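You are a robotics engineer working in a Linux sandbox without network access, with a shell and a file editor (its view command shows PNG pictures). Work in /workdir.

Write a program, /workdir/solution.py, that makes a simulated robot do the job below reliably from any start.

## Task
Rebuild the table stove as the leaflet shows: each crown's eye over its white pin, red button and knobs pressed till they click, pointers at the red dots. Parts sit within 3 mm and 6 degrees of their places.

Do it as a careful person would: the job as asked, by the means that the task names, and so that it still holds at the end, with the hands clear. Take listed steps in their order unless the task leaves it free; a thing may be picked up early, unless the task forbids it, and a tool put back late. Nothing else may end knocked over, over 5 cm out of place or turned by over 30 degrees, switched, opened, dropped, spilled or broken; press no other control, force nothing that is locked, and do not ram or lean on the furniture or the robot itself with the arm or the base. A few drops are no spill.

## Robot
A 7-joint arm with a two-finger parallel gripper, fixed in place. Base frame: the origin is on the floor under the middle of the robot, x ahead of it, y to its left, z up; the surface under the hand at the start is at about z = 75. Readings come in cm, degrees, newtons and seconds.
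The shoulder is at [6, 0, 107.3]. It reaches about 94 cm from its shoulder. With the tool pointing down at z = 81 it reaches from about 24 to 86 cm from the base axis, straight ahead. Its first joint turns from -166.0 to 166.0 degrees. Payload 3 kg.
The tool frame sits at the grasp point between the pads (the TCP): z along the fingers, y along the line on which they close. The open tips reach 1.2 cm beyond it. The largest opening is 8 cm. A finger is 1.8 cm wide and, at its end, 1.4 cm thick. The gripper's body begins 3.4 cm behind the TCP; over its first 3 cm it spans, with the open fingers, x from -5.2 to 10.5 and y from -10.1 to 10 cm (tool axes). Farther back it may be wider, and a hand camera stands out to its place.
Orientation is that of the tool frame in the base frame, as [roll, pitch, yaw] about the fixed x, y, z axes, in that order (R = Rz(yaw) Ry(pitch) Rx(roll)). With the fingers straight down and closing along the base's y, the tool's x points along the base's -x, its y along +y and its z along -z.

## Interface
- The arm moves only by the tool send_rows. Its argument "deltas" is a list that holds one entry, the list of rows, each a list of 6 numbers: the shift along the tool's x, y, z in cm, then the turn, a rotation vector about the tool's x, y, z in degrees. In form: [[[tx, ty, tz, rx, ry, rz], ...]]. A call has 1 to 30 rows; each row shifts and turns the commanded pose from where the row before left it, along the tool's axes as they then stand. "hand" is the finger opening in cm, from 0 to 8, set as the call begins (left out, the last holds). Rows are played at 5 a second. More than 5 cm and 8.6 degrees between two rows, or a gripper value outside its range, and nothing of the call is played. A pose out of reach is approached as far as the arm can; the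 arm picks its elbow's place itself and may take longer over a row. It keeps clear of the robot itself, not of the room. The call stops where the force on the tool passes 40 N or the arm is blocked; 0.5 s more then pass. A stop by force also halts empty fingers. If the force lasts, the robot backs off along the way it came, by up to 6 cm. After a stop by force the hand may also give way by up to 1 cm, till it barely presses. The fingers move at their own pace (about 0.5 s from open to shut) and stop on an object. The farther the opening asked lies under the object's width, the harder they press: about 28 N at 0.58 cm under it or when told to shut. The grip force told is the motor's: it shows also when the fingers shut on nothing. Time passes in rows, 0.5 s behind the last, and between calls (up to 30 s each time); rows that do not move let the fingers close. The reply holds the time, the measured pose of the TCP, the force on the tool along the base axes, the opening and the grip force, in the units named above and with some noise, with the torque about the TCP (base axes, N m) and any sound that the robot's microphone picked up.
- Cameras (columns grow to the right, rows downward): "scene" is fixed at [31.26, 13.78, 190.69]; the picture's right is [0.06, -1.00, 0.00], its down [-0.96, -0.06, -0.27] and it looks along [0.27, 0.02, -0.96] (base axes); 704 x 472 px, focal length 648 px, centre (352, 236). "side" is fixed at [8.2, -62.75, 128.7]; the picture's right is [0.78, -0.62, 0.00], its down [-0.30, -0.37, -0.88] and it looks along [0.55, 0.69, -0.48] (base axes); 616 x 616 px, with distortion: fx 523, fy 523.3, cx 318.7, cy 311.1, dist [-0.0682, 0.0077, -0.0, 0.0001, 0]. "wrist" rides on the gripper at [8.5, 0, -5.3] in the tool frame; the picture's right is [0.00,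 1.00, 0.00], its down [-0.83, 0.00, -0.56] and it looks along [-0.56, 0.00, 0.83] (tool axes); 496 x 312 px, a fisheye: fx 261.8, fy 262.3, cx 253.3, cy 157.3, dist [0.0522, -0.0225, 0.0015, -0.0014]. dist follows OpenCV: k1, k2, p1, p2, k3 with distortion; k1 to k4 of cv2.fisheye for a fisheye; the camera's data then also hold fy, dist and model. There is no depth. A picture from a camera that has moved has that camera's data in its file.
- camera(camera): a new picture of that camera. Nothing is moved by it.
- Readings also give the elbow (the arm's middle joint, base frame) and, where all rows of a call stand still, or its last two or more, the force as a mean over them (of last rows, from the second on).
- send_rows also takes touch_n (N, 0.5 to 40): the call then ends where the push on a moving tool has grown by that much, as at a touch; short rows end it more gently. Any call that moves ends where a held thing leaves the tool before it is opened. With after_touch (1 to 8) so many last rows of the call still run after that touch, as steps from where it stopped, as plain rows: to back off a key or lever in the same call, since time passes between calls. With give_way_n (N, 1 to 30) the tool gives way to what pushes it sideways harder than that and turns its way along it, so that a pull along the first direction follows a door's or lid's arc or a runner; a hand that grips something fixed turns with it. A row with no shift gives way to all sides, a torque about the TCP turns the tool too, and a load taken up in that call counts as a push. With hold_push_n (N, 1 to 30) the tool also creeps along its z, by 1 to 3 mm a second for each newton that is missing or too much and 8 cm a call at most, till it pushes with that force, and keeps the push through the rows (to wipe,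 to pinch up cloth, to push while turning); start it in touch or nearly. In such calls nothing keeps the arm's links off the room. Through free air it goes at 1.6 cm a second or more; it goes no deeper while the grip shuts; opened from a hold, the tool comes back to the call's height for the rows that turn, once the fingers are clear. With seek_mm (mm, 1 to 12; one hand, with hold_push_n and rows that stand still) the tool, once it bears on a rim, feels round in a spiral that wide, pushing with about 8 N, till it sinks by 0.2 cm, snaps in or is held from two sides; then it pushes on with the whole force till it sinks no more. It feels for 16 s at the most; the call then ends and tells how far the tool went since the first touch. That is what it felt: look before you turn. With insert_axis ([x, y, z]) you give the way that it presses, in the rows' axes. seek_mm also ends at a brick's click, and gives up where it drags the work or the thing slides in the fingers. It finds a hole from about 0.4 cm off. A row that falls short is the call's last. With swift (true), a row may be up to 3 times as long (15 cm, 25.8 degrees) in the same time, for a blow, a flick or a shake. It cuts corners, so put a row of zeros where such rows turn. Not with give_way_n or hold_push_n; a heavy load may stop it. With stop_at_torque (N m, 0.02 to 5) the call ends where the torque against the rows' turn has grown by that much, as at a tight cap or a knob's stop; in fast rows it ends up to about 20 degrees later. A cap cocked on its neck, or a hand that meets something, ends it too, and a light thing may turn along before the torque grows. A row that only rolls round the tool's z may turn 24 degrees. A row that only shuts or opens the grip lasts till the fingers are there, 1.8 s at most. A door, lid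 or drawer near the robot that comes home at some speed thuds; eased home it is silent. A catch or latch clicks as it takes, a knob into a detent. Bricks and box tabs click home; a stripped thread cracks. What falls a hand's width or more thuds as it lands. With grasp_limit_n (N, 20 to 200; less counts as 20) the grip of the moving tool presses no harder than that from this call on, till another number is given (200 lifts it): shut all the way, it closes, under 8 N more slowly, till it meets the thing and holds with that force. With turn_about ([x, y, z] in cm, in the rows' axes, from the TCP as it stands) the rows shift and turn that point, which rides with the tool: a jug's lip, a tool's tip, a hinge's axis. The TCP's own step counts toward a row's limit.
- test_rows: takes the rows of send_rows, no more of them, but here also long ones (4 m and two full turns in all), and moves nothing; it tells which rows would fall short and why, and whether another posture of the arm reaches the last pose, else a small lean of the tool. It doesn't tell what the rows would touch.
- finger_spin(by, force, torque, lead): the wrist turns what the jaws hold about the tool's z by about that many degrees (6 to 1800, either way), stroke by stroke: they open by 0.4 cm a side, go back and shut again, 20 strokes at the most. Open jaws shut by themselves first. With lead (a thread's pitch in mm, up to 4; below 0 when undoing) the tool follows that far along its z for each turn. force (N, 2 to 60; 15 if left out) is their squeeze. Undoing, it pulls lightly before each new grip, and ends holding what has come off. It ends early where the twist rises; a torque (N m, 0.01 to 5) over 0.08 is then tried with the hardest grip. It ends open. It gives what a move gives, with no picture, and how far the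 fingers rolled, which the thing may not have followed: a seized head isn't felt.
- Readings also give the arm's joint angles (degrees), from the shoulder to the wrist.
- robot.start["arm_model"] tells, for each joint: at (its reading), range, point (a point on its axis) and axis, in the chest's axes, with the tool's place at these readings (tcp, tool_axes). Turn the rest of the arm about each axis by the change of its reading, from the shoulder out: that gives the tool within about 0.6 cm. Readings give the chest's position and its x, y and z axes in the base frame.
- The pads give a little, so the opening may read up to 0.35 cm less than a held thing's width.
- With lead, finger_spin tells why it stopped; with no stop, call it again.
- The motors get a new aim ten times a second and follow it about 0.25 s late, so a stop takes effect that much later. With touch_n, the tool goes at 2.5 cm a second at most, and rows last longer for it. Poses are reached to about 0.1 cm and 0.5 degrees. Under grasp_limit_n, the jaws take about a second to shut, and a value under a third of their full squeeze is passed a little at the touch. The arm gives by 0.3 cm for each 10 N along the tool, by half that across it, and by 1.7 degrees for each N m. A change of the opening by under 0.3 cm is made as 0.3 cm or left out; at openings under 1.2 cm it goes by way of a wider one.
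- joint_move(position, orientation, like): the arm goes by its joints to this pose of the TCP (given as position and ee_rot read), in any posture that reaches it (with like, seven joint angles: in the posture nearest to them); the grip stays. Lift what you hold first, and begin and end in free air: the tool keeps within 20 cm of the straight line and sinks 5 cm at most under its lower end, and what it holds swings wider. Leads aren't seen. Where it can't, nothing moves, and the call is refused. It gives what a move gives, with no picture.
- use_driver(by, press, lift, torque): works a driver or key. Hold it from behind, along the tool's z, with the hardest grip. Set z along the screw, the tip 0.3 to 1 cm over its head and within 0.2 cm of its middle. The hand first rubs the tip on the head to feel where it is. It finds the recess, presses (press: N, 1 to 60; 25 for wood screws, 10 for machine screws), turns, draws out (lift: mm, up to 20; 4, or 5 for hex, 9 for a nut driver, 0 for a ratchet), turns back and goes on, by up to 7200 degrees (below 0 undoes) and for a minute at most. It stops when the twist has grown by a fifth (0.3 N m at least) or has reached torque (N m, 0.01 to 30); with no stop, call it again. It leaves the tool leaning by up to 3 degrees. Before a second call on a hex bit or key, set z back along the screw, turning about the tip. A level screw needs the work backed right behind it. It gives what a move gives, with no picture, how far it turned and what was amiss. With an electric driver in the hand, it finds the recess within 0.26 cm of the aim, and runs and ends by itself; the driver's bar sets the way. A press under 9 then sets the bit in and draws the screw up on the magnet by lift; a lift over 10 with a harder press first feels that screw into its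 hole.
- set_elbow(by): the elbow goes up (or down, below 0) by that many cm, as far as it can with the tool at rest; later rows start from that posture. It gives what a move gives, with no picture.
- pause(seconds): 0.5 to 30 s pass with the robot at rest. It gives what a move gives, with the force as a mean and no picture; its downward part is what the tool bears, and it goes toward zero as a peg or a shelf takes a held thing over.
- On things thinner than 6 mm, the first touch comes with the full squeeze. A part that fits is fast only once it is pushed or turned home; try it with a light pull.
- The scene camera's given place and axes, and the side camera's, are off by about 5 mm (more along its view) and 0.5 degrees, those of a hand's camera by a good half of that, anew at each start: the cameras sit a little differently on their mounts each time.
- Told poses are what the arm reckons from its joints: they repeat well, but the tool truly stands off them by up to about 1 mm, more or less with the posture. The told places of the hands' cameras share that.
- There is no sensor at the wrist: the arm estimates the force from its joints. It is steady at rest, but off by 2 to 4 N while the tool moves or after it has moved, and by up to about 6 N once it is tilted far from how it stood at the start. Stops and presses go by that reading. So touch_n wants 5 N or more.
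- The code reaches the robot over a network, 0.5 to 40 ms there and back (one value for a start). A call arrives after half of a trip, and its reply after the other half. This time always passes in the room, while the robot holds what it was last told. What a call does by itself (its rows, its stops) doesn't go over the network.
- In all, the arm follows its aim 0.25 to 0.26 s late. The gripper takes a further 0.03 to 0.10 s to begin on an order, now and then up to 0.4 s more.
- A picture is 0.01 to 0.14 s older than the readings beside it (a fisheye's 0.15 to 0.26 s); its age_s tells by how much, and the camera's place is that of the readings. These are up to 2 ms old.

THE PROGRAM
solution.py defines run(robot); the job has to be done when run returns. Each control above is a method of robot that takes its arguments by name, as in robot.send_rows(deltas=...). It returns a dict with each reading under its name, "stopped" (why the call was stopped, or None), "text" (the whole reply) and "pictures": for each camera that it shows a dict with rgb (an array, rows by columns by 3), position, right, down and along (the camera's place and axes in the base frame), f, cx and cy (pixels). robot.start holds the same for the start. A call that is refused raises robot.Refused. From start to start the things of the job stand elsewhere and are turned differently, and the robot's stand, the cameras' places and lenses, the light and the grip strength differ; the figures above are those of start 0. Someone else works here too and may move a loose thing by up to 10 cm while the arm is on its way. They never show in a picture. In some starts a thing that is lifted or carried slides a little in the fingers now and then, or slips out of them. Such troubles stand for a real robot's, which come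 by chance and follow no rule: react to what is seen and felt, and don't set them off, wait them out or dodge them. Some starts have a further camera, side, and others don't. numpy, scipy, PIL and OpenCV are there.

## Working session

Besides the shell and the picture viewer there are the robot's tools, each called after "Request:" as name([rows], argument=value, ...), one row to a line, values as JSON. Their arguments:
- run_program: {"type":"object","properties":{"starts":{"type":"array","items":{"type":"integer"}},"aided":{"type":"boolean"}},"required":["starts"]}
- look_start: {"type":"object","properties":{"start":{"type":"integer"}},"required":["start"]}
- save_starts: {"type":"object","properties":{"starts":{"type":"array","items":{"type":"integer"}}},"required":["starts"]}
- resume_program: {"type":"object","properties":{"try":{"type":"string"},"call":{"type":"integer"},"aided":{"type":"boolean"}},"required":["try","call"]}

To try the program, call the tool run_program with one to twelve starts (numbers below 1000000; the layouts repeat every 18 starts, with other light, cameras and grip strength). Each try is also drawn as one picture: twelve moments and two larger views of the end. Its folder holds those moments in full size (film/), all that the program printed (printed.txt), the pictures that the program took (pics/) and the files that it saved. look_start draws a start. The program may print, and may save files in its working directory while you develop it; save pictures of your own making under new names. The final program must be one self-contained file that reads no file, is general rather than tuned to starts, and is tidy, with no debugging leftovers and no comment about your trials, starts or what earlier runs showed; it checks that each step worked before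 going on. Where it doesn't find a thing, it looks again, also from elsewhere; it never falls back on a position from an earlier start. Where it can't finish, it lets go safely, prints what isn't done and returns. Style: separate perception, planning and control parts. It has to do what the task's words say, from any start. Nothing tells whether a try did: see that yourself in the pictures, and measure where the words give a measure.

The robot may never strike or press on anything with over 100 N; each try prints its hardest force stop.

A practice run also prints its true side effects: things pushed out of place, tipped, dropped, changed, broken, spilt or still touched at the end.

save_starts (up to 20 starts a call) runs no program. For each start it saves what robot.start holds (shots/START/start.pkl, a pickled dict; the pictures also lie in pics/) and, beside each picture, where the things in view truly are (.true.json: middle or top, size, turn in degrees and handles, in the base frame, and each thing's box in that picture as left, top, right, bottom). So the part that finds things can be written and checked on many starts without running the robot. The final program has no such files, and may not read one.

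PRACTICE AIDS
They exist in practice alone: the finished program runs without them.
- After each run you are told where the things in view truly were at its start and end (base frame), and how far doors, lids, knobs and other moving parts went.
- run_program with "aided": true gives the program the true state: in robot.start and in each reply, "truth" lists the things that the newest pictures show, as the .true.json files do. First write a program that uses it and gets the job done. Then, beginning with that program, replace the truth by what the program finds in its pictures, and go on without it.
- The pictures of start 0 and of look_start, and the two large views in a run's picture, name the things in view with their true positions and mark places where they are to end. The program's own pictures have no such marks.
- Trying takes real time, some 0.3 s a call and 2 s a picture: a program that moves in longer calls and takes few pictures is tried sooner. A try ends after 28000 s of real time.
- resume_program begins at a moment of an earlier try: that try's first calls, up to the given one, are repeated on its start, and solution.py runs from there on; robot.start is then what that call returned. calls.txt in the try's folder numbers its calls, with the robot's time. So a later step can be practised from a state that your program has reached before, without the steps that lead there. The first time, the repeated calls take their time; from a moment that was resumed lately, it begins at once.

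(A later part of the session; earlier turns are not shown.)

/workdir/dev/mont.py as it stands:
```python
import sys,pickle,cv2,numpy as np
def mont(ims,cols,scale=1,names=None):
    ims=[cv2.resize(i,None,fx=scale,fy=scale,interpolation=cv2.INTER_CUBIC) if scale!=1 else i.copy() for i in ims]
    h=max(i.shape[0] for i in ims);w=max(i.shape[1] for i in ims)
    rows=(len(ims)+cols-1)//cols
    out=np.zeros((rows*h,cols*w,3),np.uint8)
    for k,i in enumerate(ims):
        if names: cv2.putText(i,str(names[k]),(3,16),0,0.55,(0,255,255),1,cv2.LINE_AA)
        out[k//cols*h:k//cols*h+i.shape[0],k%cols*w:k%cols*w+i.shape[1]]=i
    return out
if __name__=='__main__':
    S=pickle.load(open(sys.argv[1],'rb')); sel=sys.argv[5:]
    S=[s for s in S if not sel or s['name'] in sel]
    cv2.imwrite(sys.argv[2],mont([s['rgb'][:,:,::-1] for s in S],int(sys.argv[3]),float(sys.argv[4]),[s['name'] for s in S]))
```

```bash
cd /workdir; cat src/e_planning.py
```

```text
# ============================================================================
# Planning: postures, clearances, viewpoints, grasps and paths
# ============================================================================

DOWN = pose(rotation=np.diag([-1.0, 1.0, -1.0]))
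UPPER_ARM, FOREARM, FOREARM_KINK = 32.66, 39.28, 12.1
WRIST_BACK, WRIST_ASIDE, WRIST_RADIUS = 20.7, 8.8, 6.5
ROLL_LIMITS = (-209, 119)
TRAVEL_MARGIN = 1.5
ROW_SHIFT, ROW_TURN = 4.0, 8.0


def penalty(value, limit, easy):
    """Nothing on the easy side, rising to 1 at the limit, and endless beyond it."""
    share = (value - easy) / (limit - easy)
    return math.inf if share > 1 else max(share, 0.0) ** 2


def lean_and_heading(tool):
    """Split the tool's orientation into a lean from the vertical and the heading of its camera."""
    axis = np.cross(-UP, tool[:3, 2])
    lean = unit(axis) * math.radians(angle_between(-UP, tool[:3, 2]))
    return lean, yaw_of(twist(np.r_[0, 0, 0, -lean]) @ tool @ DOWN)


class Posture:
    """The arm with its elbow up and the tool at a given pose."""

    def __init__(self, shoulder, tool):
        axis = tool[:3, 2]
        flange = tool[:3, 3] - WRIST_BACK * axis
        outward = unit((flange - shoulder) * [1, 1, 0])
        aside = outward
        for _ in range(4):
            self.wrist = flange - WRIST_ASIDE * aside
            line = self.wrist - shoulder
            self.reach = np.linalg.norm(line)
            cosine = (self.reach ** 2 + FOREARM ** 2 - UPPER_ARM ** 2) / (2 * self.reach * FOREARM)
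            pitch = math.asin(line[2] / self.reach) - math.acos(min(cosine, 1.0)) - math.radians(FOREARM_KINK)
            forearm = unit(line * [1, 1, 0]) * math.cos(pitch) + UP * math.sin(pitch)
            aside = unit(forearm - axis * (forearm @ axis))
        self.bend = angle_between(forearm, axis)
        self.swivel = angle_between(aside, outward - axis * (outward @ axis))
        roll = math.degrees(math.atan2(aside @ tool[:3, 1], -aside @ tool[:3, 0]))
        self.roll = wrap(roll - np.mean(ROLL_LIMITS)) + np.mean(ROLL_LIMITS)
        self.bearing = math.degrees(math.atan2(outward[1], outward[0]))
        self.cost = (penalty(self.reach, 70.7, 68.0) + penalty(self.reach, 28, 36)
                     + penalty(self.bend, 14, 30) + penalty(self.swivel, 60, 25)
                     + penalty(self.roll, ROLL_LIMITS[0] + 10, ROLL_LIMITS[0] + 35)
                     + penalty(self.roll, ROLL_LIMITS[1] - 10, ROLL_LIMITS[1] - 35))


@functools.cache
def cloud_of(model, step):
    return model.skin(step)


class Room:
    """What the hand has to keep clear of."""

    TABLE = Model([Box((-200, -200, -50), (200, 200, 0))])
    FENCE = Model([Box((-90, -25, -5), (-61, 60, 90)), Box((61, -25, -5), (90, 60, 90)),
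                   Box((-90, 36, -5), (90, 60, 90))])

    def __init__(self, workplace, shoulder, without=None):
        self.shoulder = shoulder
        bodies = workplace.bodies(without)
        self.bulky = [(self.TABLE, shift(z=TABLE_LEVEL)), (STOVE_BODY, workplace.stove)]
        if workplace.board is not None:
            self.bulky += [(BOARD, workplace.board), (self.FENCE, workplace.board)]
        self.clouds = [carry(T, cloud_of(model, 0.7 if model is STOVE_BODY else 0.35)) for model, T in bodies]
        self.top = max(cloud[:, 2].max() for cloud in self.clouds)
        if workplace.leaflet is not None:
            self.bulky.append((LEAFLET, workplace.leaflet))
            self.clouds.append(carry(workplace.leaflet, cloud_of(LEAFLET, 1.0)))
        self.extents = [(cloud.min(0), cloud.max(0)) for cloud in self.clouds]

    def clearances(self, model, T):
        """Distances, up to 1.5 cm, between a model at pose T and each thing near it."""
        points = carry(T, cloud_of(model, 3.0))
        found = [body.distance(carry(inverse(B), points), 1.5).min() for body, B in self.bulky]
        low, high, back = points.min(0) - 1.5, points.max(0) + 1.5, inverse(T)
        for cloud, (least, most) in zip(self.clouds, self.extents):
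            if (least < high).all() and (most > low).all():
                near = cloud[((cloud > low) & (cloud < high)).all(1)]
                found.append(model.distance(carry(back, near), 1.5).min(initial=1.5))
        return found

    def arm_clearances(self, tool):
        wrist = Posture(self.shoulder, tool).wrist[None]
        return [*self.clearances(PALM, tool),
                *(body.distance(carry(inverse(B), wrist), 9)[0] - WRIST_RADIUS for body, B in self.bulky)]

    def is_free(self, tool, opening, margin):
        return min(self.arm_clearances(tool) + self.clearances(fingers(round(opening, 1)), tool)) > margin

    def cost(self, tool, opening, least=0.1):
        """Grows as the hand gets near things; the fingers may come as near as `least`."""
        cost = sum(penalty(c, 0.25, 1.2) for c in self.arm_clearances(tool))
        if cost < math.inf:
            cost += sum(penalty(c, least, 0.7) for c in self.clearances(fingers(round(opening, 1)), tool)) / 2
        return cost


def backed_off(tool, distance):
    """The tool drawn back as steeply as it can without moving across its fingers."""
    across = tool[:3, 1]
    return pose(unit(UP - across * across[2]) * distance) @ tool


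def viewpoints(room, mount, point, distance, tilts, heading):
    """Tool poses from which the wrist camera looks at a point from different sides, one for each tilt."""
    stove_back = inverse(room.bulky[1][1])
    around = carry(stove_back, point + 2.0 * np.array([q[:3, 0] for q in QUARTERS]))
    aim = inverse(pose(carry(mount, (0, -1.0, distance))))
    chosen = []
    for wanted in tilts:
        options = []
        for azimuth, tilt in itertools.product(range(0, 360, 15), {wanted, wanted + 12, wanted + 24, wanted - 12}):
            tool = pose(point) @ turn("z", azimuth) @ turn("y", -tilt) @ DOWN @ aim
            apart = min([abs(wrap(azimuth - other)) for other, _ in chosen], default=180)
            cost = (Posture(room.shoulder, tool).cost + abs(tilt - wanted) / 20
                    + 3 * penalty(apart, 0, 90) + abs(wrap(azimuth - heading)) / 400)
            if cost < math.inf:
                cost += 4 * STOVE_BODY.hides(around, carry(stove_back @ tool, mount[:3, 3])).mean()
                options.append((cost, azimuth, tool))
        for _, azimuth, tool in sorted(options, key=lambda option: option[0]):
            if room.is_free(tool, 8.0, 1.4):
                chosen.append((azimuth, tool))
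                heading = azimuth
                break
    return [tool for _, tool in chosen]


class Grasp(NamedTuple):
    """The tool's pose in a part's frame, as the fingers close and once the part hangs in them."""
    take: np.ndarray
    hold: np.ndarray
    width: float
    opening: float
    cost: float


def pinch(frame, tip, tilt, width, gap_each_side, cost=0.0, aside=0.0):
    """Pads that close along the frame's y on its z axis, their lowest corner at height `tip`."""
    height = tip + 0.9 * (math.cos(math.radians(tilt)) + abs(math.sin(math.radians(tilt))))
    tool = frame @ shift(aside, 0, height) @ turn("y", tilt) @ DOWN @ shift(z=-0.3)
    return Grasp(tool, tool, width, width + 2 * gap_each_side, cost + (tilt / 30) ** 2)


def ring_grasps():
    """Pinches on the sloping wall; once lifted, the wall lies flat against the pads."""
    for flip, (lean, tip, cost) in itertools.product((0, 180), ((15, 0.8, 0.0), (7, 0.72, 0.3), (0, 0.7, 0.6))):
        take = shift(0, -5.55, tip) @ turn("x", lean) @ turn("z", flip) @ DOWN @ shift(z=-1.2)
        hold = shift(0, -5.89, 1.86) @ turn("x", 29) @ turn("z", flip) @ DOWN
        yield Grasp(take, hold, 0.15, 2.2, cost)


def support_grasps():
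    """Pinches on the corner of a post and its arm, best with the camera over the support."""
    for flip, tilt in itertools.product((0, 180), range(-36, 37, 6)):
        yield pinch(QUARTERS[0] @ shift(6.55) @ turn("z", flip), 2.75, tilt, 0.68, 0.7, 1.0 if flip else 0.0)


def crown_grasps(kind):
    """Pinches across the crown, clear of its eye and best with the eye in the camera's sight."""
    for angle, tilt in itertools.product(range(0, 360, 10), range(-36, 37, 6)):
        if abs(wrap(angle, 180)) >= 45:
            blind = 0.3 * (math.sin(math.radians(angle)) > 0)
            yield pinch(turn("z", angle), 0.6, tilt, 2 * kind.radius, 0.5, blind)


def lid_grasps(kind):
    return (pinch(np.eye(4), 0.5, tilt, 2 * kind.radius, 0.5) for tilt in range(-30, 31, 6))


def knob_grasps():
    """Pinches on the bar: across it or, failing that, along it."""
    for angle, tilt in itertools.product(range(0, 360, 90), range(-30, 31, 6)):
        across = angle % 180 == 90
        yield pinch(turn("z", angle), 1.4, tilt, 1.2 if across else 3.4, 0.6, 0.0 if across else 2.0)


def button_grasps():
    """Pinches across the button; the slanted ones also take it when it lies on its side."""
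    for tilt in range(-60, 61, 6):
        yield pinch(np.eye(4), 0.4, tilt, 1.8, 0.6)
        if abs(tilt) >= 24:
            yield pinch(np.eye(4), 0.2, tilt, 1.8, 0.6, 0.3, math.copysign(0.58, tilt))


GRASPS = {RING: list(ring_grasps()), SUPPORT: list(support_grasps()), KNOB: list(knob_grasps()),
          BUTTON: list(button_grasps()),
          **{kind: list(crown_grasps(kind)) for kind in (LARGE_CROWN, SMALL_CROWN)},
          **{kind: list(lid_grasps(kind)) for kind in (LARGE_LID, SMALL_LID)}}


def twins(kind, T):
    """The poses in which a part looks as it does at T."""
    return [T @ turn("z", angle) for angle in range(0, 360, kind.period or 10)]


def release_opening(grasp):
    return max(grasp.width + 0.9, 1.3)


def easiest(room, poses, grip, opening, bound=math.inf, least=0.1):
    """The cost of the easiest of a part's poses for a hand at `grip`, and that pose."""
    options = sorted(((Posture(room.shoulder, T @ grip).cost, T) for T in poses), key=lambda option: option[0])
    best = None
    for cost, T in options:
        if cost >= bound:
            break
        cost += room.cost(T @ grip, opening, least)
        if cost < bound:
            above = backed_off(T @ grip, 4.0)
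            cost += room.cost(above, opening) + Posture(room.shoulder, above).cost
        if cost < bound:
            bound, best = cost, T
    return (math.inf, None) if best is None else (bound, best)


def plan_release(room, kind, target, grasp, bound=math.inf):
    least = -0.45 if kind is RING else 0.05
    return easiest(room, twins(kind, target), grasp.hold, release_opening(grasp), bound, least)


def plan_grasp(room, part, target, shunned=()):
    """The easiest grasp that can both take a part and bring it to the target, and the twin pose it is for."""
    bound, best = math.inf, None
    for grasp in sorted(GRASPS[part.kind], key=lambda g: g.cost):
        if grasp.cost >= bound:
            break
        poses = [T for T in twins(part.kind, part.pose) if lean_of(T @ grasp.take @ DOWN) < 65
                 and all(gap(T @ grasp.take, tool)[1] > 12 or gap(T @ grasp.take, tool)[0] > 2 for tool in shunned)]
        taking, source = easiest(room, poses, grasp.take, grasp.opening, bound - grasp.cost)
        if source is not None:
            placing, _ = plan_release(room, part.kind, target, grasp, bound - grasp.cost - taking)
            if placing < math.inf:
                bound, best = grasp.cost + taking + placing, (grasp, source)
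    return best


def free_spots(workplace, room, part):
    """Level, empty places in easy reach where a part can be set down, the nearest first."""
    rim = (part.kind.radius + 1) * np.array([T[:3, 0] for T in QUARTERS])
    obstacles = np.vstack([cloud[::7, :2] for cloud in room.clouds])
    spots = []
    for spot in workplace.spots(4.0):
        levels, on_board = workplace.ground(spot + rim), carry(inverse(workplace.board), spot)
        if (np.ptp(levels) < 0.1 and 45 < np.linalg.norm((spot - room.shoulder)[:2]) < 68
                and -32 < on_board[1] < 8 and abs(on_board[0]) < 45
                and np.linalg.norm(obstacles - spot[:2], axis=1).min() > part.kind.radius + 6):
            spots.append(shift(*spot[:2], levels[0]))
    return sorted(spots, key=lambda T: gap(T, part.pose)[0])


def straight(start, goal, step=ROW_SHIFT, step_turn=ROW_TURN):
    """Poses along a straight line, one for each row."""
    distance, angle = gap(start, goal)
    count = max(1, math.ceil(distance / step), math.ceil(angle / step_turn))
    return [blend(start, goal, (k + 1) / count) for k in range(count)]


def sweep(shoulder, start, roll, goal):
    """Poses from start to goal that turn the hand the way round that its last joint allows."""
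    (lean0, heading0), (lean1, heading1) = lean_and_heading(start), lean_and_heading(goal)
    first, last = Posture(shoulder, start), Posture(shoulder, goal)
    wanted = wrap(last.bearing - first.bearing) - (last.roll - roll)
    swing = wanted + wrap(heading1 - heading0 - wanted)
    angle = abs(swing) + math.degrees(np.linalg.norm(lean1 - lean0))
    count = max(1, math.ceil(gap(start, goal)[0] / ROW_SHIFT), math.ceil(angle / ROW_TURN))
    return [twist(np.r_[start[:3, 3] + s * (goal[:3, 3] - start[:3, 3]), lean0 + s * (lean1 - lean0)])
            @ turn("z", heading0 + s * swing) @ DOWN for s in np.arange(1, count + 1) / count]


def route(room, start, roll, goal, opening, load=None):
    """Legs that rise, cross above everything and come down to the goal; None if there is no way.

    `load` is the model of a held part and its pose in the tool's frame.
    """
    points = [cloud_of(PALM, 3.0), cloud_of(fingers(round(opening, 1)), 3.0)]
    points = np.vstack(points + ([carry(load[1], cloud_of(load[0], 1.0))] if load else []))
    hang = max(-(points @ T[2, :3]).min() for T in [start, *sweep(room.shoulder, start, roll, goal)])
    for level in room.top + TRAVEL_MARGIN + hang + np.arange(0, 25, 4):
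        first, last = (shift(z=max(0.0, level - T[2, 3])) @ T for T in (start, goal))
        crossing = sweep(room.shoulder, first, roll, last)
        if all(room.is_free(T, opening, 1.0) and (not load or min(room.clearances(load[0], T @ load[1])) > 1.0)
               for T in crossing[:-1]):
            legs = [straight(start, first), crossing, straight(last, goal)]
            return [leg for leg, begin in zip(legs, (start, first, last)) if max(gap(begin, leg[-1])) > 0.3]
    return None


def parking(bearing):
    """A pose beside the robot, where the arm hides nothing from the scene camera."""
    return turn("z", bearing) @ shift(42, 0, 112) @ DOWN
```

```bash
cd /workdir; cat src/f_control.py src/g_task.py
```

```text
# ============================================================================
# Control: moving, touching and gripping
# ============================================================================

TOUCH_FORCE, PRESS_FORCE = 6.0, 30.0
GIVE = 0.035  # cm by which the arm yields for each newton along the tool


class Setback(Exception):
    """A step did not go as planned."""


class Arm:
    def __init__(self, robot):
        self.robot, self.state = robot, robot.start
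        chest = pose(robot.start["chest position"], np.array(robot.start["chest axes"]).T)
        self.shoulder = carry(chest, robot.start["arm_model"]["point"][1])
        self.opening = robot.start["grip_width"]

    @property
    def pose(self):
        return pose(self.state["position"], Rotation.from_euler("xyz", self.state["ee_rot"], degrees=True).as_matrix())

    @property
    def roll(self):
        return self.state["joint angles"][6]

    @property
    def width(self):
        return self.state["grip_width"]

    def heard(self, *words):
        return any(word in str(self.state.get("heard", "")) for word in words)

    def play(self, poses, **options):
        """Go through the poses, a row for each; False if the robot stopped on the way."""
        steps = [untwist(inverse(A) @ B) for A, B in zip([self.pose, *poses], poses)]
        rows = [[*map(float, step[:3]), *map(math.degrees, step[3:])] for step in steps]
        for first in range(0, len(rows), 30):
            self.state = self.robot.send_rows(deltas=[rows[first:first + 30]], **options)
            if self.state["stopped"]:
                return False
        return True

    def follow(self, poses, **options):
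        """Go through poses in free air."""
        if not self.play(poses, **options):
            raise Setback(f"the arm was stopped ({self.state['stopped']})")
        distance, angle = gap(self.pose, poses[-1])
        if distance > 1.0 or angle > 4:
            raise Setback("the arm fell short of its goal")

    def settle(self, goal, step=2.0):
        """Go to a pose in free air as exactly as the arm can."""
        self.follow(straight(self.pose, goal, step))
        distance, angle = gap(self.pose, goal)
        if distance > 0.06 or angle > 0.3:
            self.follow([goal])

    def rest(self):
        """Stand still; returns the mean force on the tool."""
        self.play([self.pose] * 3)
        return np.array(self.state.get("mean force", self.state["force"]))

    def grip(self, opening):
        self.opening = opening
        self.play([self.pose] * 4, hand=float(opening))

    def feel(self, way, step, force=TOUCH_FORCE):
        """Move by the vector `way` until something is touched; True if it was."""
        start = self.pose
        return not self.play(straight(start, pose(way) @ start, step), touch_n=force)

    def press_until_click(self, direction, idle):
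        """Push harder step by step; True at the click."""
        for _ in range(10):
            self.play([pose(direction * 0.08 * k) @ self.pose for k in (1, 2)])
            if self.heard("snap", "click"):
                return True
            if self.state["stopped"] or (idle - self.state["force"]) @ direction > PRESS_FORCE:
                break
        return False

    def ease(self, direction, idle):
        """Take the push along a direction off the tool."""
        push = (idle - self.state["force"]) @ direction
        if push > 4:
            self.play([pose(-direction * GIVE * (push - 3)) @ self.pose])


class Cameras:
    def __init__(self, robot, arm):
        self.robot, self.arm = robot, arm
        self.mount = inverse(arm.pose) @ View(robot.start["pictures"]["wrist"]).told
        self.corrections = {}

    def view(self, name):
        return View(self.robot.camera(camera=name)["pictures"][name], self.corrections.get(name))

    def wrist(self):
        """A wrist picture taken at rest, with the fingers masked out."""
        self.arm.rest()
        return self.view("wrist").behind([(finger_shadow(self.arm.width), self.arm.pose)])
# ============================================================================
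# The job: look, take, carry, seat and check each part in turn
# ============================================================================

ATTEMPTS = 7
ENTRY = {RING: 0.5, LARGE_CROWN: 0.9, SMALL_CROWN: 0.9, LARGE_LID: 0.7, SMALL_LID: 0.7,
         SUPPORT: 0.7, KNOB: 1.4, BUTTON: 1.0}  # height over its seat at which a part begins to engage
CLICKING = (KNOB, BUTTON)
NUDGES = [(0, 0), (0, 0), (0.1, 0), (-0.1, 0), (0, 0.1), (0, -0.1)]


def misplacement(part, stove):
    """How far a part is off its seat: sideways (cm), in height at its rim (cm) and in turn (degrees)."""
    error = inverse(stove @ part.seat) @ part.pose
    height = abs(error[2, 3]) + part.kind.radius * math.sin(math.radians(min(lean_of(error), 90)))
    twisted = abs(wrap(yaw_of(error), part.kind.period)) if part.kind.period else 0.0
    return np.array([math.hypot(*carry(error, part.kind.middle)[:2]), height, twisted])


class Job:
    def __init__(self, robot):
        self.arm = Arm(robot)
        self.cameras = Cameras(robot, self.arm)
        self.place = Workplace()
        self.first_view = View(robot.start["pictures"]["scene"])
        self.held = self.grasp = None
        self.side = -1

    # ---- getting about ------------------------------------------------------

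    def room(self, without=None):
        return Room(self.place, self.arm.shoulder, without or self.held)

    def travel(self, goal):
        load = self.held and (self.held.kind.model, inverse(self.grasp.hold))
        legs = route(self.room(), self.arm.pose, self.arm.roll, goal, self.arm.width, load)
        if legs is None:
            raise Setback("there is no free way")
        for leg in legs:
            self.arm.follow(leg)
            self.check_grip()

    def park(self):
        """Move the arm out of the scene camera's sight."""
        ahead = self.first_view.slide(self.first_view.eye * [1, 1, 0] + UP * TABLE_LEVEL, 0)
        if self.place.stove is None:
            goal = parking(math.degrees(math.atan2(ahead[1], ahead[0])) + 85 * self.side)
            self.arm.follow(straight(self.arm.pose, shift(z=max(0, 110 - self.arm.pose[2, 3])) @ self.arm.pose))
            self.arm.follow(sweep(self.arm.shoulder, self.arm.pose, self.arm.roll, goal))
        else:
            self.travel(parking(yaw_of(self.place.board) + 90 + 65 * self.side))

    # ---- looking -------------------------------------------------------------

    def views_of(self, point, distance, tilts):
        views = []
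        heading = lean_and_heading(self.arm.pose)[1]
        for tool in viewpoints(self.room(), self.cameras.mount, point, distance, tilts, heading):
            self.travel(tool)
            views.append(self.cameras.wrist())
        if not views:
            raise Setback("no viewpoint is in reach")
        return views

    def read_furniture(self, view, stove):
        """Note the stove, the board and the leaflet as a scene picture shows them."""
        board = find_board(view, stove)
        if board.score < CREDIBLE and self.place.board is None:
            raise Setback("the board is not to be seen")
        if board.score >= CREDIBLE:
            self.place.board = board.pose
        self.place.move_stove(stove)
        leaflet = find_leaflet(view, self.place.board)
        self.place.leaflet = leaflet.pose if leaflet.score > CREDIBLE else leaflet_stand(self.place.board)

    def get_bearings(self):
        """Find the stove, then calibrate both cameras on it."""
        view = self.first_view
        for _ in range(4):
            try:
                stove = find_stove(view)
                if stove.score < CREDIBLE:
                    raise Setback("the stove is not to be seen")
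                self.read_furniture(view, stove.pose)
                self.calibrate_wrist_camera()
                self.calibrate_scene_camera()
                return True
            except Setback as setback:
                print(f"Looking again: {setback}.")
                self.park()
                self.side = -self.side
                view = self.cameras.view("scene")
        return False

    def calibrate_wrist_camera(self):
        self.arm.grip(8.0)
        views = self.views_of(self.place.stove[:3, 3], 25, (0, -20, 20, 0, 20, -20))
        rough = best_fits(FITTINGS, [self.place.stove], views, 3.0, leeway(1, 1, 1, 2, 2, 3), 2, reaches=COARSE)[0]
        stove, correction = calibrate(views, rough.pose)
        if len(views) < 3 or min(rate(FITTINGS, stove, [view]) for view in views) < CREDIBLE:
            raise Setback("the stove is not where it was seen")
        self.cameras.corrections["wrist"] = correction
        self.place.move_stove(stove)

    def calibrate_scene_camera(self):
        self.park()
        view, stove = self.cameras.view("scene"), self.place.stove
        seen = best_fits(FITTINGS, [stove], [view], 3.5, leeway(2, 2, 1.5, 0.01, 0.01, 1))[0]
        if seen.score < CREDIBLE:
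            raise Setback("the stove is not where it was seen")
        view.place(stove @ inverse(seen.pose) @ view.frame)
        self.cameras.corrections["scene"] = inverse(view.told) @ view.frame
        self.read_furniture(view, stove)
        self.place.take_stock(view)

    def survey(self):
        """Look over the whole table again."""
        self.park()
        view = self.cameras.view("scene")
        stove = self.place.stove
        if rate(FITTINGS, fit(FITTINGS, stove, [view], leeway(0.1, 0.1, 0.1, 0.1, 0.1, 0.2)).pose,
                [view.behind(self.place.seated_bodies())]) < CREDIBLE:
            self.find_moved_stove(view)
        self.place.take_stock(view, self.held)
        return view

    def find_moved_stove(self, view):
        found = find_stove(view)
        if found.score < 0.25:
            raise Setback("the stove is not to be seen")
        self.read_furniture(view, found.pose)
        views = [v.behind(self.place.seated_bodies()) for v in self.views_of(found.pose[:3, 3], 28, (0, 0))]
        close = best_fits(FITTINGS, [found.pose], views, 2.0, leeway(1, 1, 1, 2, 2, 3), 2, reaches=COARSE, least=0.2)[0]
        if close.score < CREDIBLE:
            raise Setback("the stove is not where it was seen")
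        self.place.move_stove(close.pose)

    def track_stove(self, views, part):
        """Measure the stove anew around a part's seat; False if it isn't there."""
        views = [view.behind(self.place.part_bodies()) for view in views]
        found = fit(FITTINGS, self.place.stove, views, leeway(0.15, 0.15, 0.1, 0.15, 0.15, 0.3), part.seat, least=0.1)
        if found.score < CONVINCING:
            found = max(found, best_fits(FITTINGS, [self.place.stove], views, 2.0, leeway(1, 1, 0.4, 2, 2, 3),
                                         about=part.seat, reaches=COARSE, least=0.1)[0], key=lambda f: f.score - 0.0)
        if found.score >= CREDIBLE:
            self.place.move_stove(found.pose)
        return found.score >= CREDIBLE

    def examine(self, part, point):
        """Look closely at a point from two sides; True if the part is there."""
        kind, ground = part.kind, self.place.ground
        self.arm.grip(8.0)
        views = [view.behind(self.place.fixed_bodies(part)) for view in self.views_of(point, 17 + kind.radius, (0, 0))]
        guesses = standing_guesses(kind, point, ground) + ([] if part.pose is None else [part.pose])
        found = identify(kind, guesses, views, 2.0)
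        if found.score < CONVINCING or kind is BUTTON:
            tumbled = identify(kind, tumbled_guesses(kind, point, ground), views, 2.0, keep=8)
            found = tumbled if tumbled.score > found.score + 0.05 else found
        if found.score < CREDIBLE:
            return False
        part.pose = found.pose if kind.period else levelled(found.pose)
        return True

    def locate(self, part):
        """Find a loose part: where it was last seen, else wherever the scene camera suggests."""
        if part.pose is not None and self.examine(part, carry(part.pose, part.kind.middle)):
            return
        part.pose = None
        view = self.survey()
        for point in self.place.candidates(part, view):
            if self.examine(part, point):
                return
        part.pose, self.side = None, -self.side
        raise Setback("it is not to be seen")

    # ---- taking and holding ----------------------------------------------------

    def take(self, part, grasp):
        """Pick up a part whose pose has been chosen to suit the grasp."""
        self.travel(backed_off(part.pose @ grasp.take, 4.0))
        view = self.cameras.wrist().behind(self.place.fixed_bodies(part))
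        found = fit(part.kind.model, part.pose, [view], leeway(0.12, 0.12, 0.05, 0.4, 0.4, 0.6), grasp.take, least=0.2)
        if found.score < CREDIBLE:
            raise Setback("it is no longer where it was")
        part.pose = found.pose
        goal = part.pose @ grasp.take
        self.arm.opening = grasp.opening
        self.arm.follow(straight(self.arm.pose, backed_off(goal, 2.5)), hand=float(grasp.opening))
        self.arm.settle(backed_off(goal, 2.4))
        for _ in range(2):
            way = goal[:3, 3] - self.arm.pose[:3, 3]
            if np.linalg.norm(way) > 0.25:
                self.arm.feel(way, 0.25, TOUCH_FORCE + 1)
        if gap(self.arm.pose, goal)[0] > 0.35:
            self.shunned.append(goal)
            raise Setback("the hand met something on its way down")
        self.arm.grip(0.0)
        if abs(self.arm.width - grasp.width) > (0.8 if part.kind.radius > 5 else 0.4):
            raise Setback("the fingers did not close on it")
        self.held, self.grasp, part.seated = part, grasp, False
        lift = part.pose[:3, 2] if lean_of(part.pose) < 5 else UP
        self.arm.follow(straight(self.arm.pose, pose(lift * 4.5) @ self.arm.pose, 1.2))
        self.check_grip()
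        self.look_at_hand()

    def check_grip(self):
        if self.held and self.grasp.width > 0.3 and self.arm.width < self.grasp.width / 2:
            self.held.pose, self.held = None, None
            raise Setback("it slipped out of the fingers")

    def look_at_hand(self):
        """Measure how the part sits in the fingers; returns the picture."""
        view = self.cameras.wrist()
        self.check_grip()
        found = find_in_hand(self.held.kind, self.arm.pose, self.grasp.hold, view)
        if found.score < 0.33:
            raise Setback("it does not sit in the fingers as it should")
        self.held.pose = found.pose
        self.grasp = self.grasp._replace(hold=inverse(found.pose) @ self.arm.pose)
        return view

    def release(self):
        """Open the fingers where they are and draw them clear."""
        self.held.pose = self.arm.pose @ inverse(self.grasp.hold)
        self.arm.grip(release_opening(self.grasp))
        self.held = None
        self.arm.follow(straight(self.arm.pose, backed_off(self.arm.pose, 5.5), 1.2))

    def set_down(self, target):
        """Stand the held part on a free spot."""
        _, spot = plan_release(self.room(), self.held.kind, target, self.grasp)
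        if spot is None:
            return False
        self.travel(shift(z=2.5) @ spot @ self.grasp.hold)
        idle = self.arm.rest()
        self.arm.feel(-UP * 2.7, 0.2)
        self.arm.ease(-UP, idle)
        self.release()
        return True

    def let_go(self):
        """Get back to an empty, open hand above the work."""
        part = self.held
        try:
            if part and self.arm.width < 0.04:
                part.pose = self.held = None
            elif part:
                self.arm.play(straight(self.arm.pose, shift(z=2.5) @ self.arm.pose, 1.0))
                part.pose = self.arm.pose @ inverse(self.grasp.hold)
                any(self.set_down(spot) for spot in free_spots(self.place, self.room(), part)[:12])
        except Setback as setback:
            print(f"Setting the {part.name} down: {setback}.")
        if self.held:
            self.arm.feel(-UP * (self.arm.pose[2, 3] - TABLE_LEVEL), 0.4)
            self.held = part.pose = None
        self.arm.grip(min(8.0, max(self.arm.opening, self.arm.width + 1.0, 1.3)))
        self.arm.play(straight(self.arm.pose, backed_off(self.arm.pose, 4.0), 1.2))

    # ---- seating ---------------------------------------------------------------

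    def over_seat(self, part, height):
        """The tool's pose that holds the part at a height over its seat."""
        target = self.place.stove @ part.seat
        twin = min(twins(part.kind, target), key=lambda T: gap(T, self.goal)[1])
        if not part.kind.period:
            twin = twin @ turn("z", yaw_of(inverse(twin) @ self.goal))
        return twin @ shift(z=height) @ self.grasp.hold

    def bring_to_seat(self, part):
        """Carry the held part over its seat and make sure of the stove's place."""
        for _ in range(3):
            _, self.goal = plan_release(self.room(), part.kind, self.place.stove @ part.seat, self.grasp)
            if self.goal is None:
                raise Setback("it can't be seated as it is held")
            clear = self.room().top + TRAVEL_MARGIN - self.goal[2, 3]
            self.travel(self.over_seat(part, max(clear, 3.5)))
            if self.track_stove([self.look_at_hand()], part):
                return
            self.survey()
        raise Setback("the stove is not where it was seen")

    def line_up(self, part):
        """Hold the part just over its seat, judging both in the same picture."""
        height = ENTRY[part.kind] + 0.7
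        for _ in range(4):
            self.arm.settle(self.over_seat(part, height))
            if not self.track_stove([self.look_at_hand()], part):
                raise Setback("the stove is not where it was seen")
            distance, angle = gap(self.arm.pose, self.over_seat(part, height))
            if distance < 0.3 and angle < 2:
                return

    def insert(self, part, nudge):
        """Lower the part into its seat by touch; True if it went home."""
        self.arm.settle(shift(*nudge) @ self.over_seat(part, ENTRY[part.kind] + 0.3))
        down, home = -self.place.stove[:3, 2], self.over_seat(part, 0.0)[:3, 3]
        idle = self.arm.rest()
        for force in (TOUCH_FORCE, TOUCH_FORCE + 1):
            left = (home - self.arm.pose[:3, 3]) @ down
            if left > 0.2:
                self.arm.feel(down * (left + 0.2), 0.1, force)
        done = (home - self.arm.pose[:3, 3]) @ down < 0.4
        if done and part.kind in CLICKING:
            done = self.arm.heard("snap", "click") or self.arm.press_until_click(down, idle)
        self.arm.ease(down, idle)
        return done

    def seat(self, part):
        self.bring_to_seat(part)
        for nudge in NUDGES:
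            self.line_up(part)
            if self.insert(part, nudge):
                self.release()
                return
            self.arm.follow(straight(self.arm.pose, pose(self.place.stove[:3, 2] * 1.2) @ self.arm.pose, 0.4))
        raise Setback("it does not go into its seat")

    def sits_well(self, part, views, limits):
        """Judge from pictures whether a part is on its seat."""
        if not self.track_stove(views, part):
            return False
        views = [view.behind(self.place.fixed_bodies(part)) for view in views]
        seat = self.place.stove @ part.seat
        found = fit(part.kind.model, seat, views, leeway(0.3, 0.3, 0.15, 2, 2, 4), pose(part.kind.middle), least=0.15)
        if found.score < CREDIBLE:
            return False
        part.pose = found.pose
        return bool((misplacement(part, self.place.stove) < limits).all())

    def verify(self, part):
        """Check the seating from where the hand is and, in doubt, from two more sides."""
        self.arm.grip(8.0)
        if self.sits_well(part, [self.cameras.wrist()], (0.2, 0.22, 3.0)):
            return True
        middle = carry(self.place.stove @ part.seat, part.kind.middle)
        return self.sits_well(part, self.views_of(middle, 17 + part.kind.radius, (0, 0)), (0.25, 0.28, 4.5))

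    # ---- the leaflet's steps -----------------------------------------------------

    def restage(self, part):
        """Move a part that can't be seated from where it lies to a free spot."""
        room = self.room(part)
        for spot in free_spots(self.place, room, part)[:6]:
            plan = plan_grasp(room, part, spot, self.shunned)
            if plan:
                grasp, part.pose = plan
                self.take(part, grasp)
                if not self.set_down(spot):
                    raise Setback("it can't be set down as it is held")
                return
        self.shunned = []
        raise Setback("no grasp is in reach")

    def install(self, part):
        self.shunned = []
        for _ in range(ATTEMPTS):
            try:
                self.locate(part)
                plan = plan_grasp(self.room(part), part, self.place.stove @ part.seat, self.shunned)
                if plan is None:
                    self.restage(part)
                    continue
                grasp, part.pose = plan
                self.take(part, grasp)
                self.seat(part)
                part.seated = self.verify(part)
                if part.seated:
                    return True
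                print(f"The {part.name} does not sit right.")
            except Setback as setback:
                print(f"The {part.name}: {setback}.")
                self.let_go()
        return False

    def rebuild(self):
        if self.get_bearings():
            for part in self.place.parts:
                if not self.install(part):
                    break


def run(robot):
    job = Job(robot)
    try:
        job.rebuild()
        job.park()
    except (Setback, robot.Refused) as setback:
        print(f"Stopped: {setback}.")
        job.let_go()
    missing = [part.name for part in job.place.parts if not part.seated]
    print(f"Not done: {', '.join(missing)}." if missing else "The stove is rebuilt.")
```

```bash
cd /workdir; cat dev/lib.py dev/p6.py dev/p7.py; ls runs runs/006 shots/0; cat shots/0/pics/*scene*.true.json | head -c 3000
```

```text
import glob,pickle,sys,os,time
sys.path.insert(0,'/workdir/dev')
from mont import mont
for f in sorted(glob.glob('/workdir/src/*.py')): exec(compile(open(f).read(),f,'exec'))
def load(run): return {s['name']:s for s in pickle.load(open(glob.glob(f'/workdir/runs/{run}*/shots.pkl')[0],'rb'))}
def draw(view,items,centre=None,size=None,sc=3,gamma=0.65):
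    im=(255*(view.rgb[:,:,::-1]/255.)**gamma).astype(np.uint8)
    o=np.zeros(2)
    if centre is not None:
        c=view.project(np.array(centre,float)); o=np.round(c-size/2)
        im=cv2.warpAffine(im,np.float32([[1,0,-o[0]],[0,1,-o[1]]]),(size,size))
    im=cv2.resize(im,None,fx=sc,fy=sc,interpolation=cv2.INTER_CUBIC)
    for m,T in items:
        ol=Outline(m,T,view,3.0)
        if not len(ol.points): continue
        ol.search(T,2.0); ms=ol.misses(T)
        for p,me,d in zip(ol.pixels(T),ol.merit,ms):
            col=(0,255,0) if me>0.4 and abs(d)<0.7 else (0,0,255)
            q=((p-o+0.5)*sc-0.5)*8
            cv2.circle(im,(int(q[0]),int(q[1])),6,col,-1,cv2.LINE_AA,3)
    return im
def rect(view,T,half,res):
    hx,hy=(half,half) if np.isscalar(half) else half
    X,Y=np.meshgrid(np.arange(-hx,hx,res),np.arange(hy,-hy,-res))
    return np.clip(sample(view.rgb,view.project(carry(T,np.stack([X,Y,0*X],-1))))[:,:,::-1],0,255).astype(np.uint8)
import json
def st(i): return pickle.load(open(f'/workdir/shots/{i}/start.pkl','rb'))
def truth(i):
    d={}
    for f in glob.glob(f'/workdir/shots/{i}/pics/*.true.json'):
        for t in json.load(open(f))['things']: d[(t['name'],tuple(t['centre']))]=t
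    return list(d.values())
def tool_of(p): return pose(p['tcp'],Rotation.from_euler('xyz',p['ee_rot'],degrees=True).as_matrix())
def P(T): return f"({T[0,3]:.2f} {T[1,3]:.2f} {T[2,3]:.2f} yaw {yaw_of(T):.1f} lean {lean_of(T):.1f})"
def U(T): u=untwist(T); return f"[{u[0]:.2f} {u[1]:.2f} {u[2]:.2f} | {np.degrees(u[3]):.1f} {np.degrees(u[4]):.1f} {np.degrees(u[5]):.1f}]"
exec(open('/workdir/dev/lib.py').read())
KEY={RING:'drip ring',LARGE_CROWN:'large brass',SMALL_CROWN:'small brass',LARGE_LID:'large black',SMALL_LID:'small black',SUPPORT:'support',KNOB:'knob',BUTTON:'button'}
def true_place(i):
    tr=truth(i); w=Workplace(); v=View(st(i)['pictures']['scene'])
    t=[t for t in tr if 'table stove' in t['name']][0]; S=find_stove(v).pose
    w.stove=pose(np.array(t['centre'])+S[:3,2]*1.78-S[:3,1]*0.8,S[:3,:3] if t['tilt'] else turn('z',t['yaw'])[:3,:3])
    v.place(w.stove@inverse(fit(FITTINGS,w.stove,[v],leeway(2,2,2,.01,.01,1),start=pose(S[:3,3],w.stove[:3,:3])).pose)@v.frame)
    w.board=find_board(v,w.stove).pose; w.leaflet=leaflet_stand(w.board)
    for k,key in KEY.items():
        ts=[t for t in tr if key in t['name']]; ps=[p for p in w.parts if p.kind is k]
        if len(ts)==2: ts=min((ts,ts[::-1]),key=lambda o:sum(np.sum((np.array(t['centre'])-(w.stove@p.seat)[:3,3])**2) for t,p in zip(o,ps)))
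        for t,p in zip(ts,ps):
            T=pose(t['centre'])@turn('z',t['yaw'])
            if t['tilt']>45: T=levelled(T@turn('x',90))
            T=T@shift(0,-.55 if 'brass' in key else 0,-t['size'][2]/2)
            if 3<t['tilt']<45: T[2,3]=76.2
            p.pose=T
    return w
def desc(sh,T):
    p=Posture(sh,T); l,h=lean_and_heading(T); return f"head {h:.0f} lean {np.degrees(np.linalg.norm(l)):.0f} reach {p.reach:.1f} bend {p.bend:.0f} roll {p.roll:.0f}"
if __name__=='__main__':
  for i in map(int,sys.argv[1:]):
    w=true_place(i); sh=np.array([6,0,107.3]); s=st(i)
    T=pose(s['position'],Rotation.from_euler('xyz',s['ee_rot'],degrees=True).as_matrix())
    print('---',i,desc(sh,T),s['joint angles'])
    for p in w.parts:
        t0=time.time(); room=Room(w,sh,p); plan=plan_grasp(room,p,w.stove@p.seat)
        if plan is None: print(p.name,'NONE',round(time.time()-t0,1))
        else:
            g,src=plan; c,goal=plan_release(room,p.kind,w.stove@p.seat,g); c0,_=easiest(room,[src],g.take,g.opening)
            cl=[min(room.arm_clearances(src@g.take)),min(room.clearances(fingers(g.opening),src@g.take))]; cl2=[min(room.arm_clearances(goal@g.hold)),min(room.clearances(fingers(release_opening(g)),goal@g.hold))]
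            if g.cost+c+c0>2.0 or len(sys.argv)<3: print(f"{p.name:18s} cost {g.cost:.1f}+{c0:.1f}+{c:.1f} {time.time()-t0:.1f}s | {desc(sh,src@g.take)} {np.round(cl,2)} | {desc(sh,goal@g.hold)} {np.round(cl2,2)}")
        p.pose=w.stove@p.seat; p.seated=True
import sys
src=open('/workdir/dev/p6.py').read(); exec(src[:src.index("if __name__")])
w=true_place(2); sh=np.array([6,0,107.3]); print(P(w.stove),P(w.board))
np.set_printoptions(precision=2,suppress=True,linewidth=200)
for idx,gi in ((0,0),(9,16),(7,27)):
    p=w.parts[idx]; room=Room(w,sh,p); g=GRASPS[p.kind][gi]; print(p.name,P(p.pose),U(g.take),g.cost)
    for T in twins(p.kind,p.pose)[::max(1,len(twins(p.kind,p.pose))//4)]: print('  take',desc(sh,T@g.take),np.array(room.clearances(T@g.take,g.opening)))
    for T in twins(p.kind,w.stove@p.seat)[::max(1,len(twins(p.kind,p.pose))//4)]: print('  put',desc(sh,T@g.hold),np.array(room.clearances(T@g.hold,release_opening(g))))
runs:
002_start2
003_start1
004_start13
005_start13
006_start13

shots/0:
pics
start.pkl
{"time_s": 0.0, "things": [{"name": "cream table stove", "centre": [58.4, 20.5, 79.4], "size": [36.0, 25.6, 7.6], "yaw": 176.0, "tilt": 2, "foot_top_z": [74.9, 84.0], "box": [235, 157, 401, 377]}, {"name": "steel drip ring", "centre": [56.5, 56.0, 76.9], "size": [11.9, 11.6, 1.5], "yaw": -90.0, "tilt": 0, "foot_top_z": [76.2, 77.7], "box": [94, 233, 160, 298]}, {"name": "large brass crown", "centre": [77.4, 44.4, 77.2], "size": [5.6, 6.7, 2.1], "yaw": -115.0, "tilt": 0, "foot_top_z": [76.2, 78.3], "box": [189, 145, 220, 178]}, {"name": "large black burner lid", "centre": [68.2, 44.6, 76.9], "size": [5.6, 5.6, 1.5], "yaw": -90.0, "tilt": 0, "foot_top_z": [76.2, 77.7], "box": [184, 193, 215, 222]}, {"name": "round pan support", "centre": [73.5, 56.2, 78.5], "size":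 [14.5, 14.5, 4.7], "yaw": -100.0, "tilt": 0, "foot_top_z": [76.2, 80.9], "box": [98, 138, 179, 212]}, {"name": "steel drip ring", "centre": [47.6, -18.1, 76.7], "size": [11.9, 11.6, 1.5], "yaw": -56.0, "tilt": 10, "foot_top_z": [74.4, 78.9], "box": [510, 307, 571, 346]}, {"name": "small brass crown", "centre": [79.1, -5.6, 77.2], "size": [4.2, 5.3, 2.1], "yaw": -124.0, "tilt": 0, "foot_top_z": [76.2, 78.3], "box": [460, 156, 484, 181]}, {"name": "small black burner lid", "centre": [64.7, 0.9, 76.9], "size": [4.2, 4.2, 1.5], "yaw": -163.0, "tilt": 0, "foot_top_z": [76.2, 77.7], "box": [425, 228, 448, 251]}, {"name": "round pan support", "centre": [68.8, -22.4, 78.0], "size": [14.5, 14.5, 4.7], "yaw": 57.0, "tilt": 7, "foot_top_z": [74.7, 81.2], "box": [524, 182, 611, 266]}, {"name": "black stove knob", "centre": [60.5, 44.6, 77.4], "size": [3.6, 3.4, 2.5], "yaw": -60.0, "tilt": 0, "foot_top_z": [76.2, 78.7], "box": [184, 236, 205, 259]}, {"name": "black stove knob", "centre": [54.5, -4.4, 77.4], "size": [3.6, 3.4, 2.5], "yaw": 69.0, "tilt": 0, "foot_top_z": [76.2, 78.7], "box": [454, 286, 475, 308]}, {"name": "red spark button", "centre": [44.2, -4.5, 75.9], "size": [1.8, 1.8, 1.8], "yaw": -118.0, "tilt": 0, "foot_top_z": [75.0, 76.8], "box": [458, 351, 470, 362]}]}ls: cannot access 'runs/006': No such file or directory
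```

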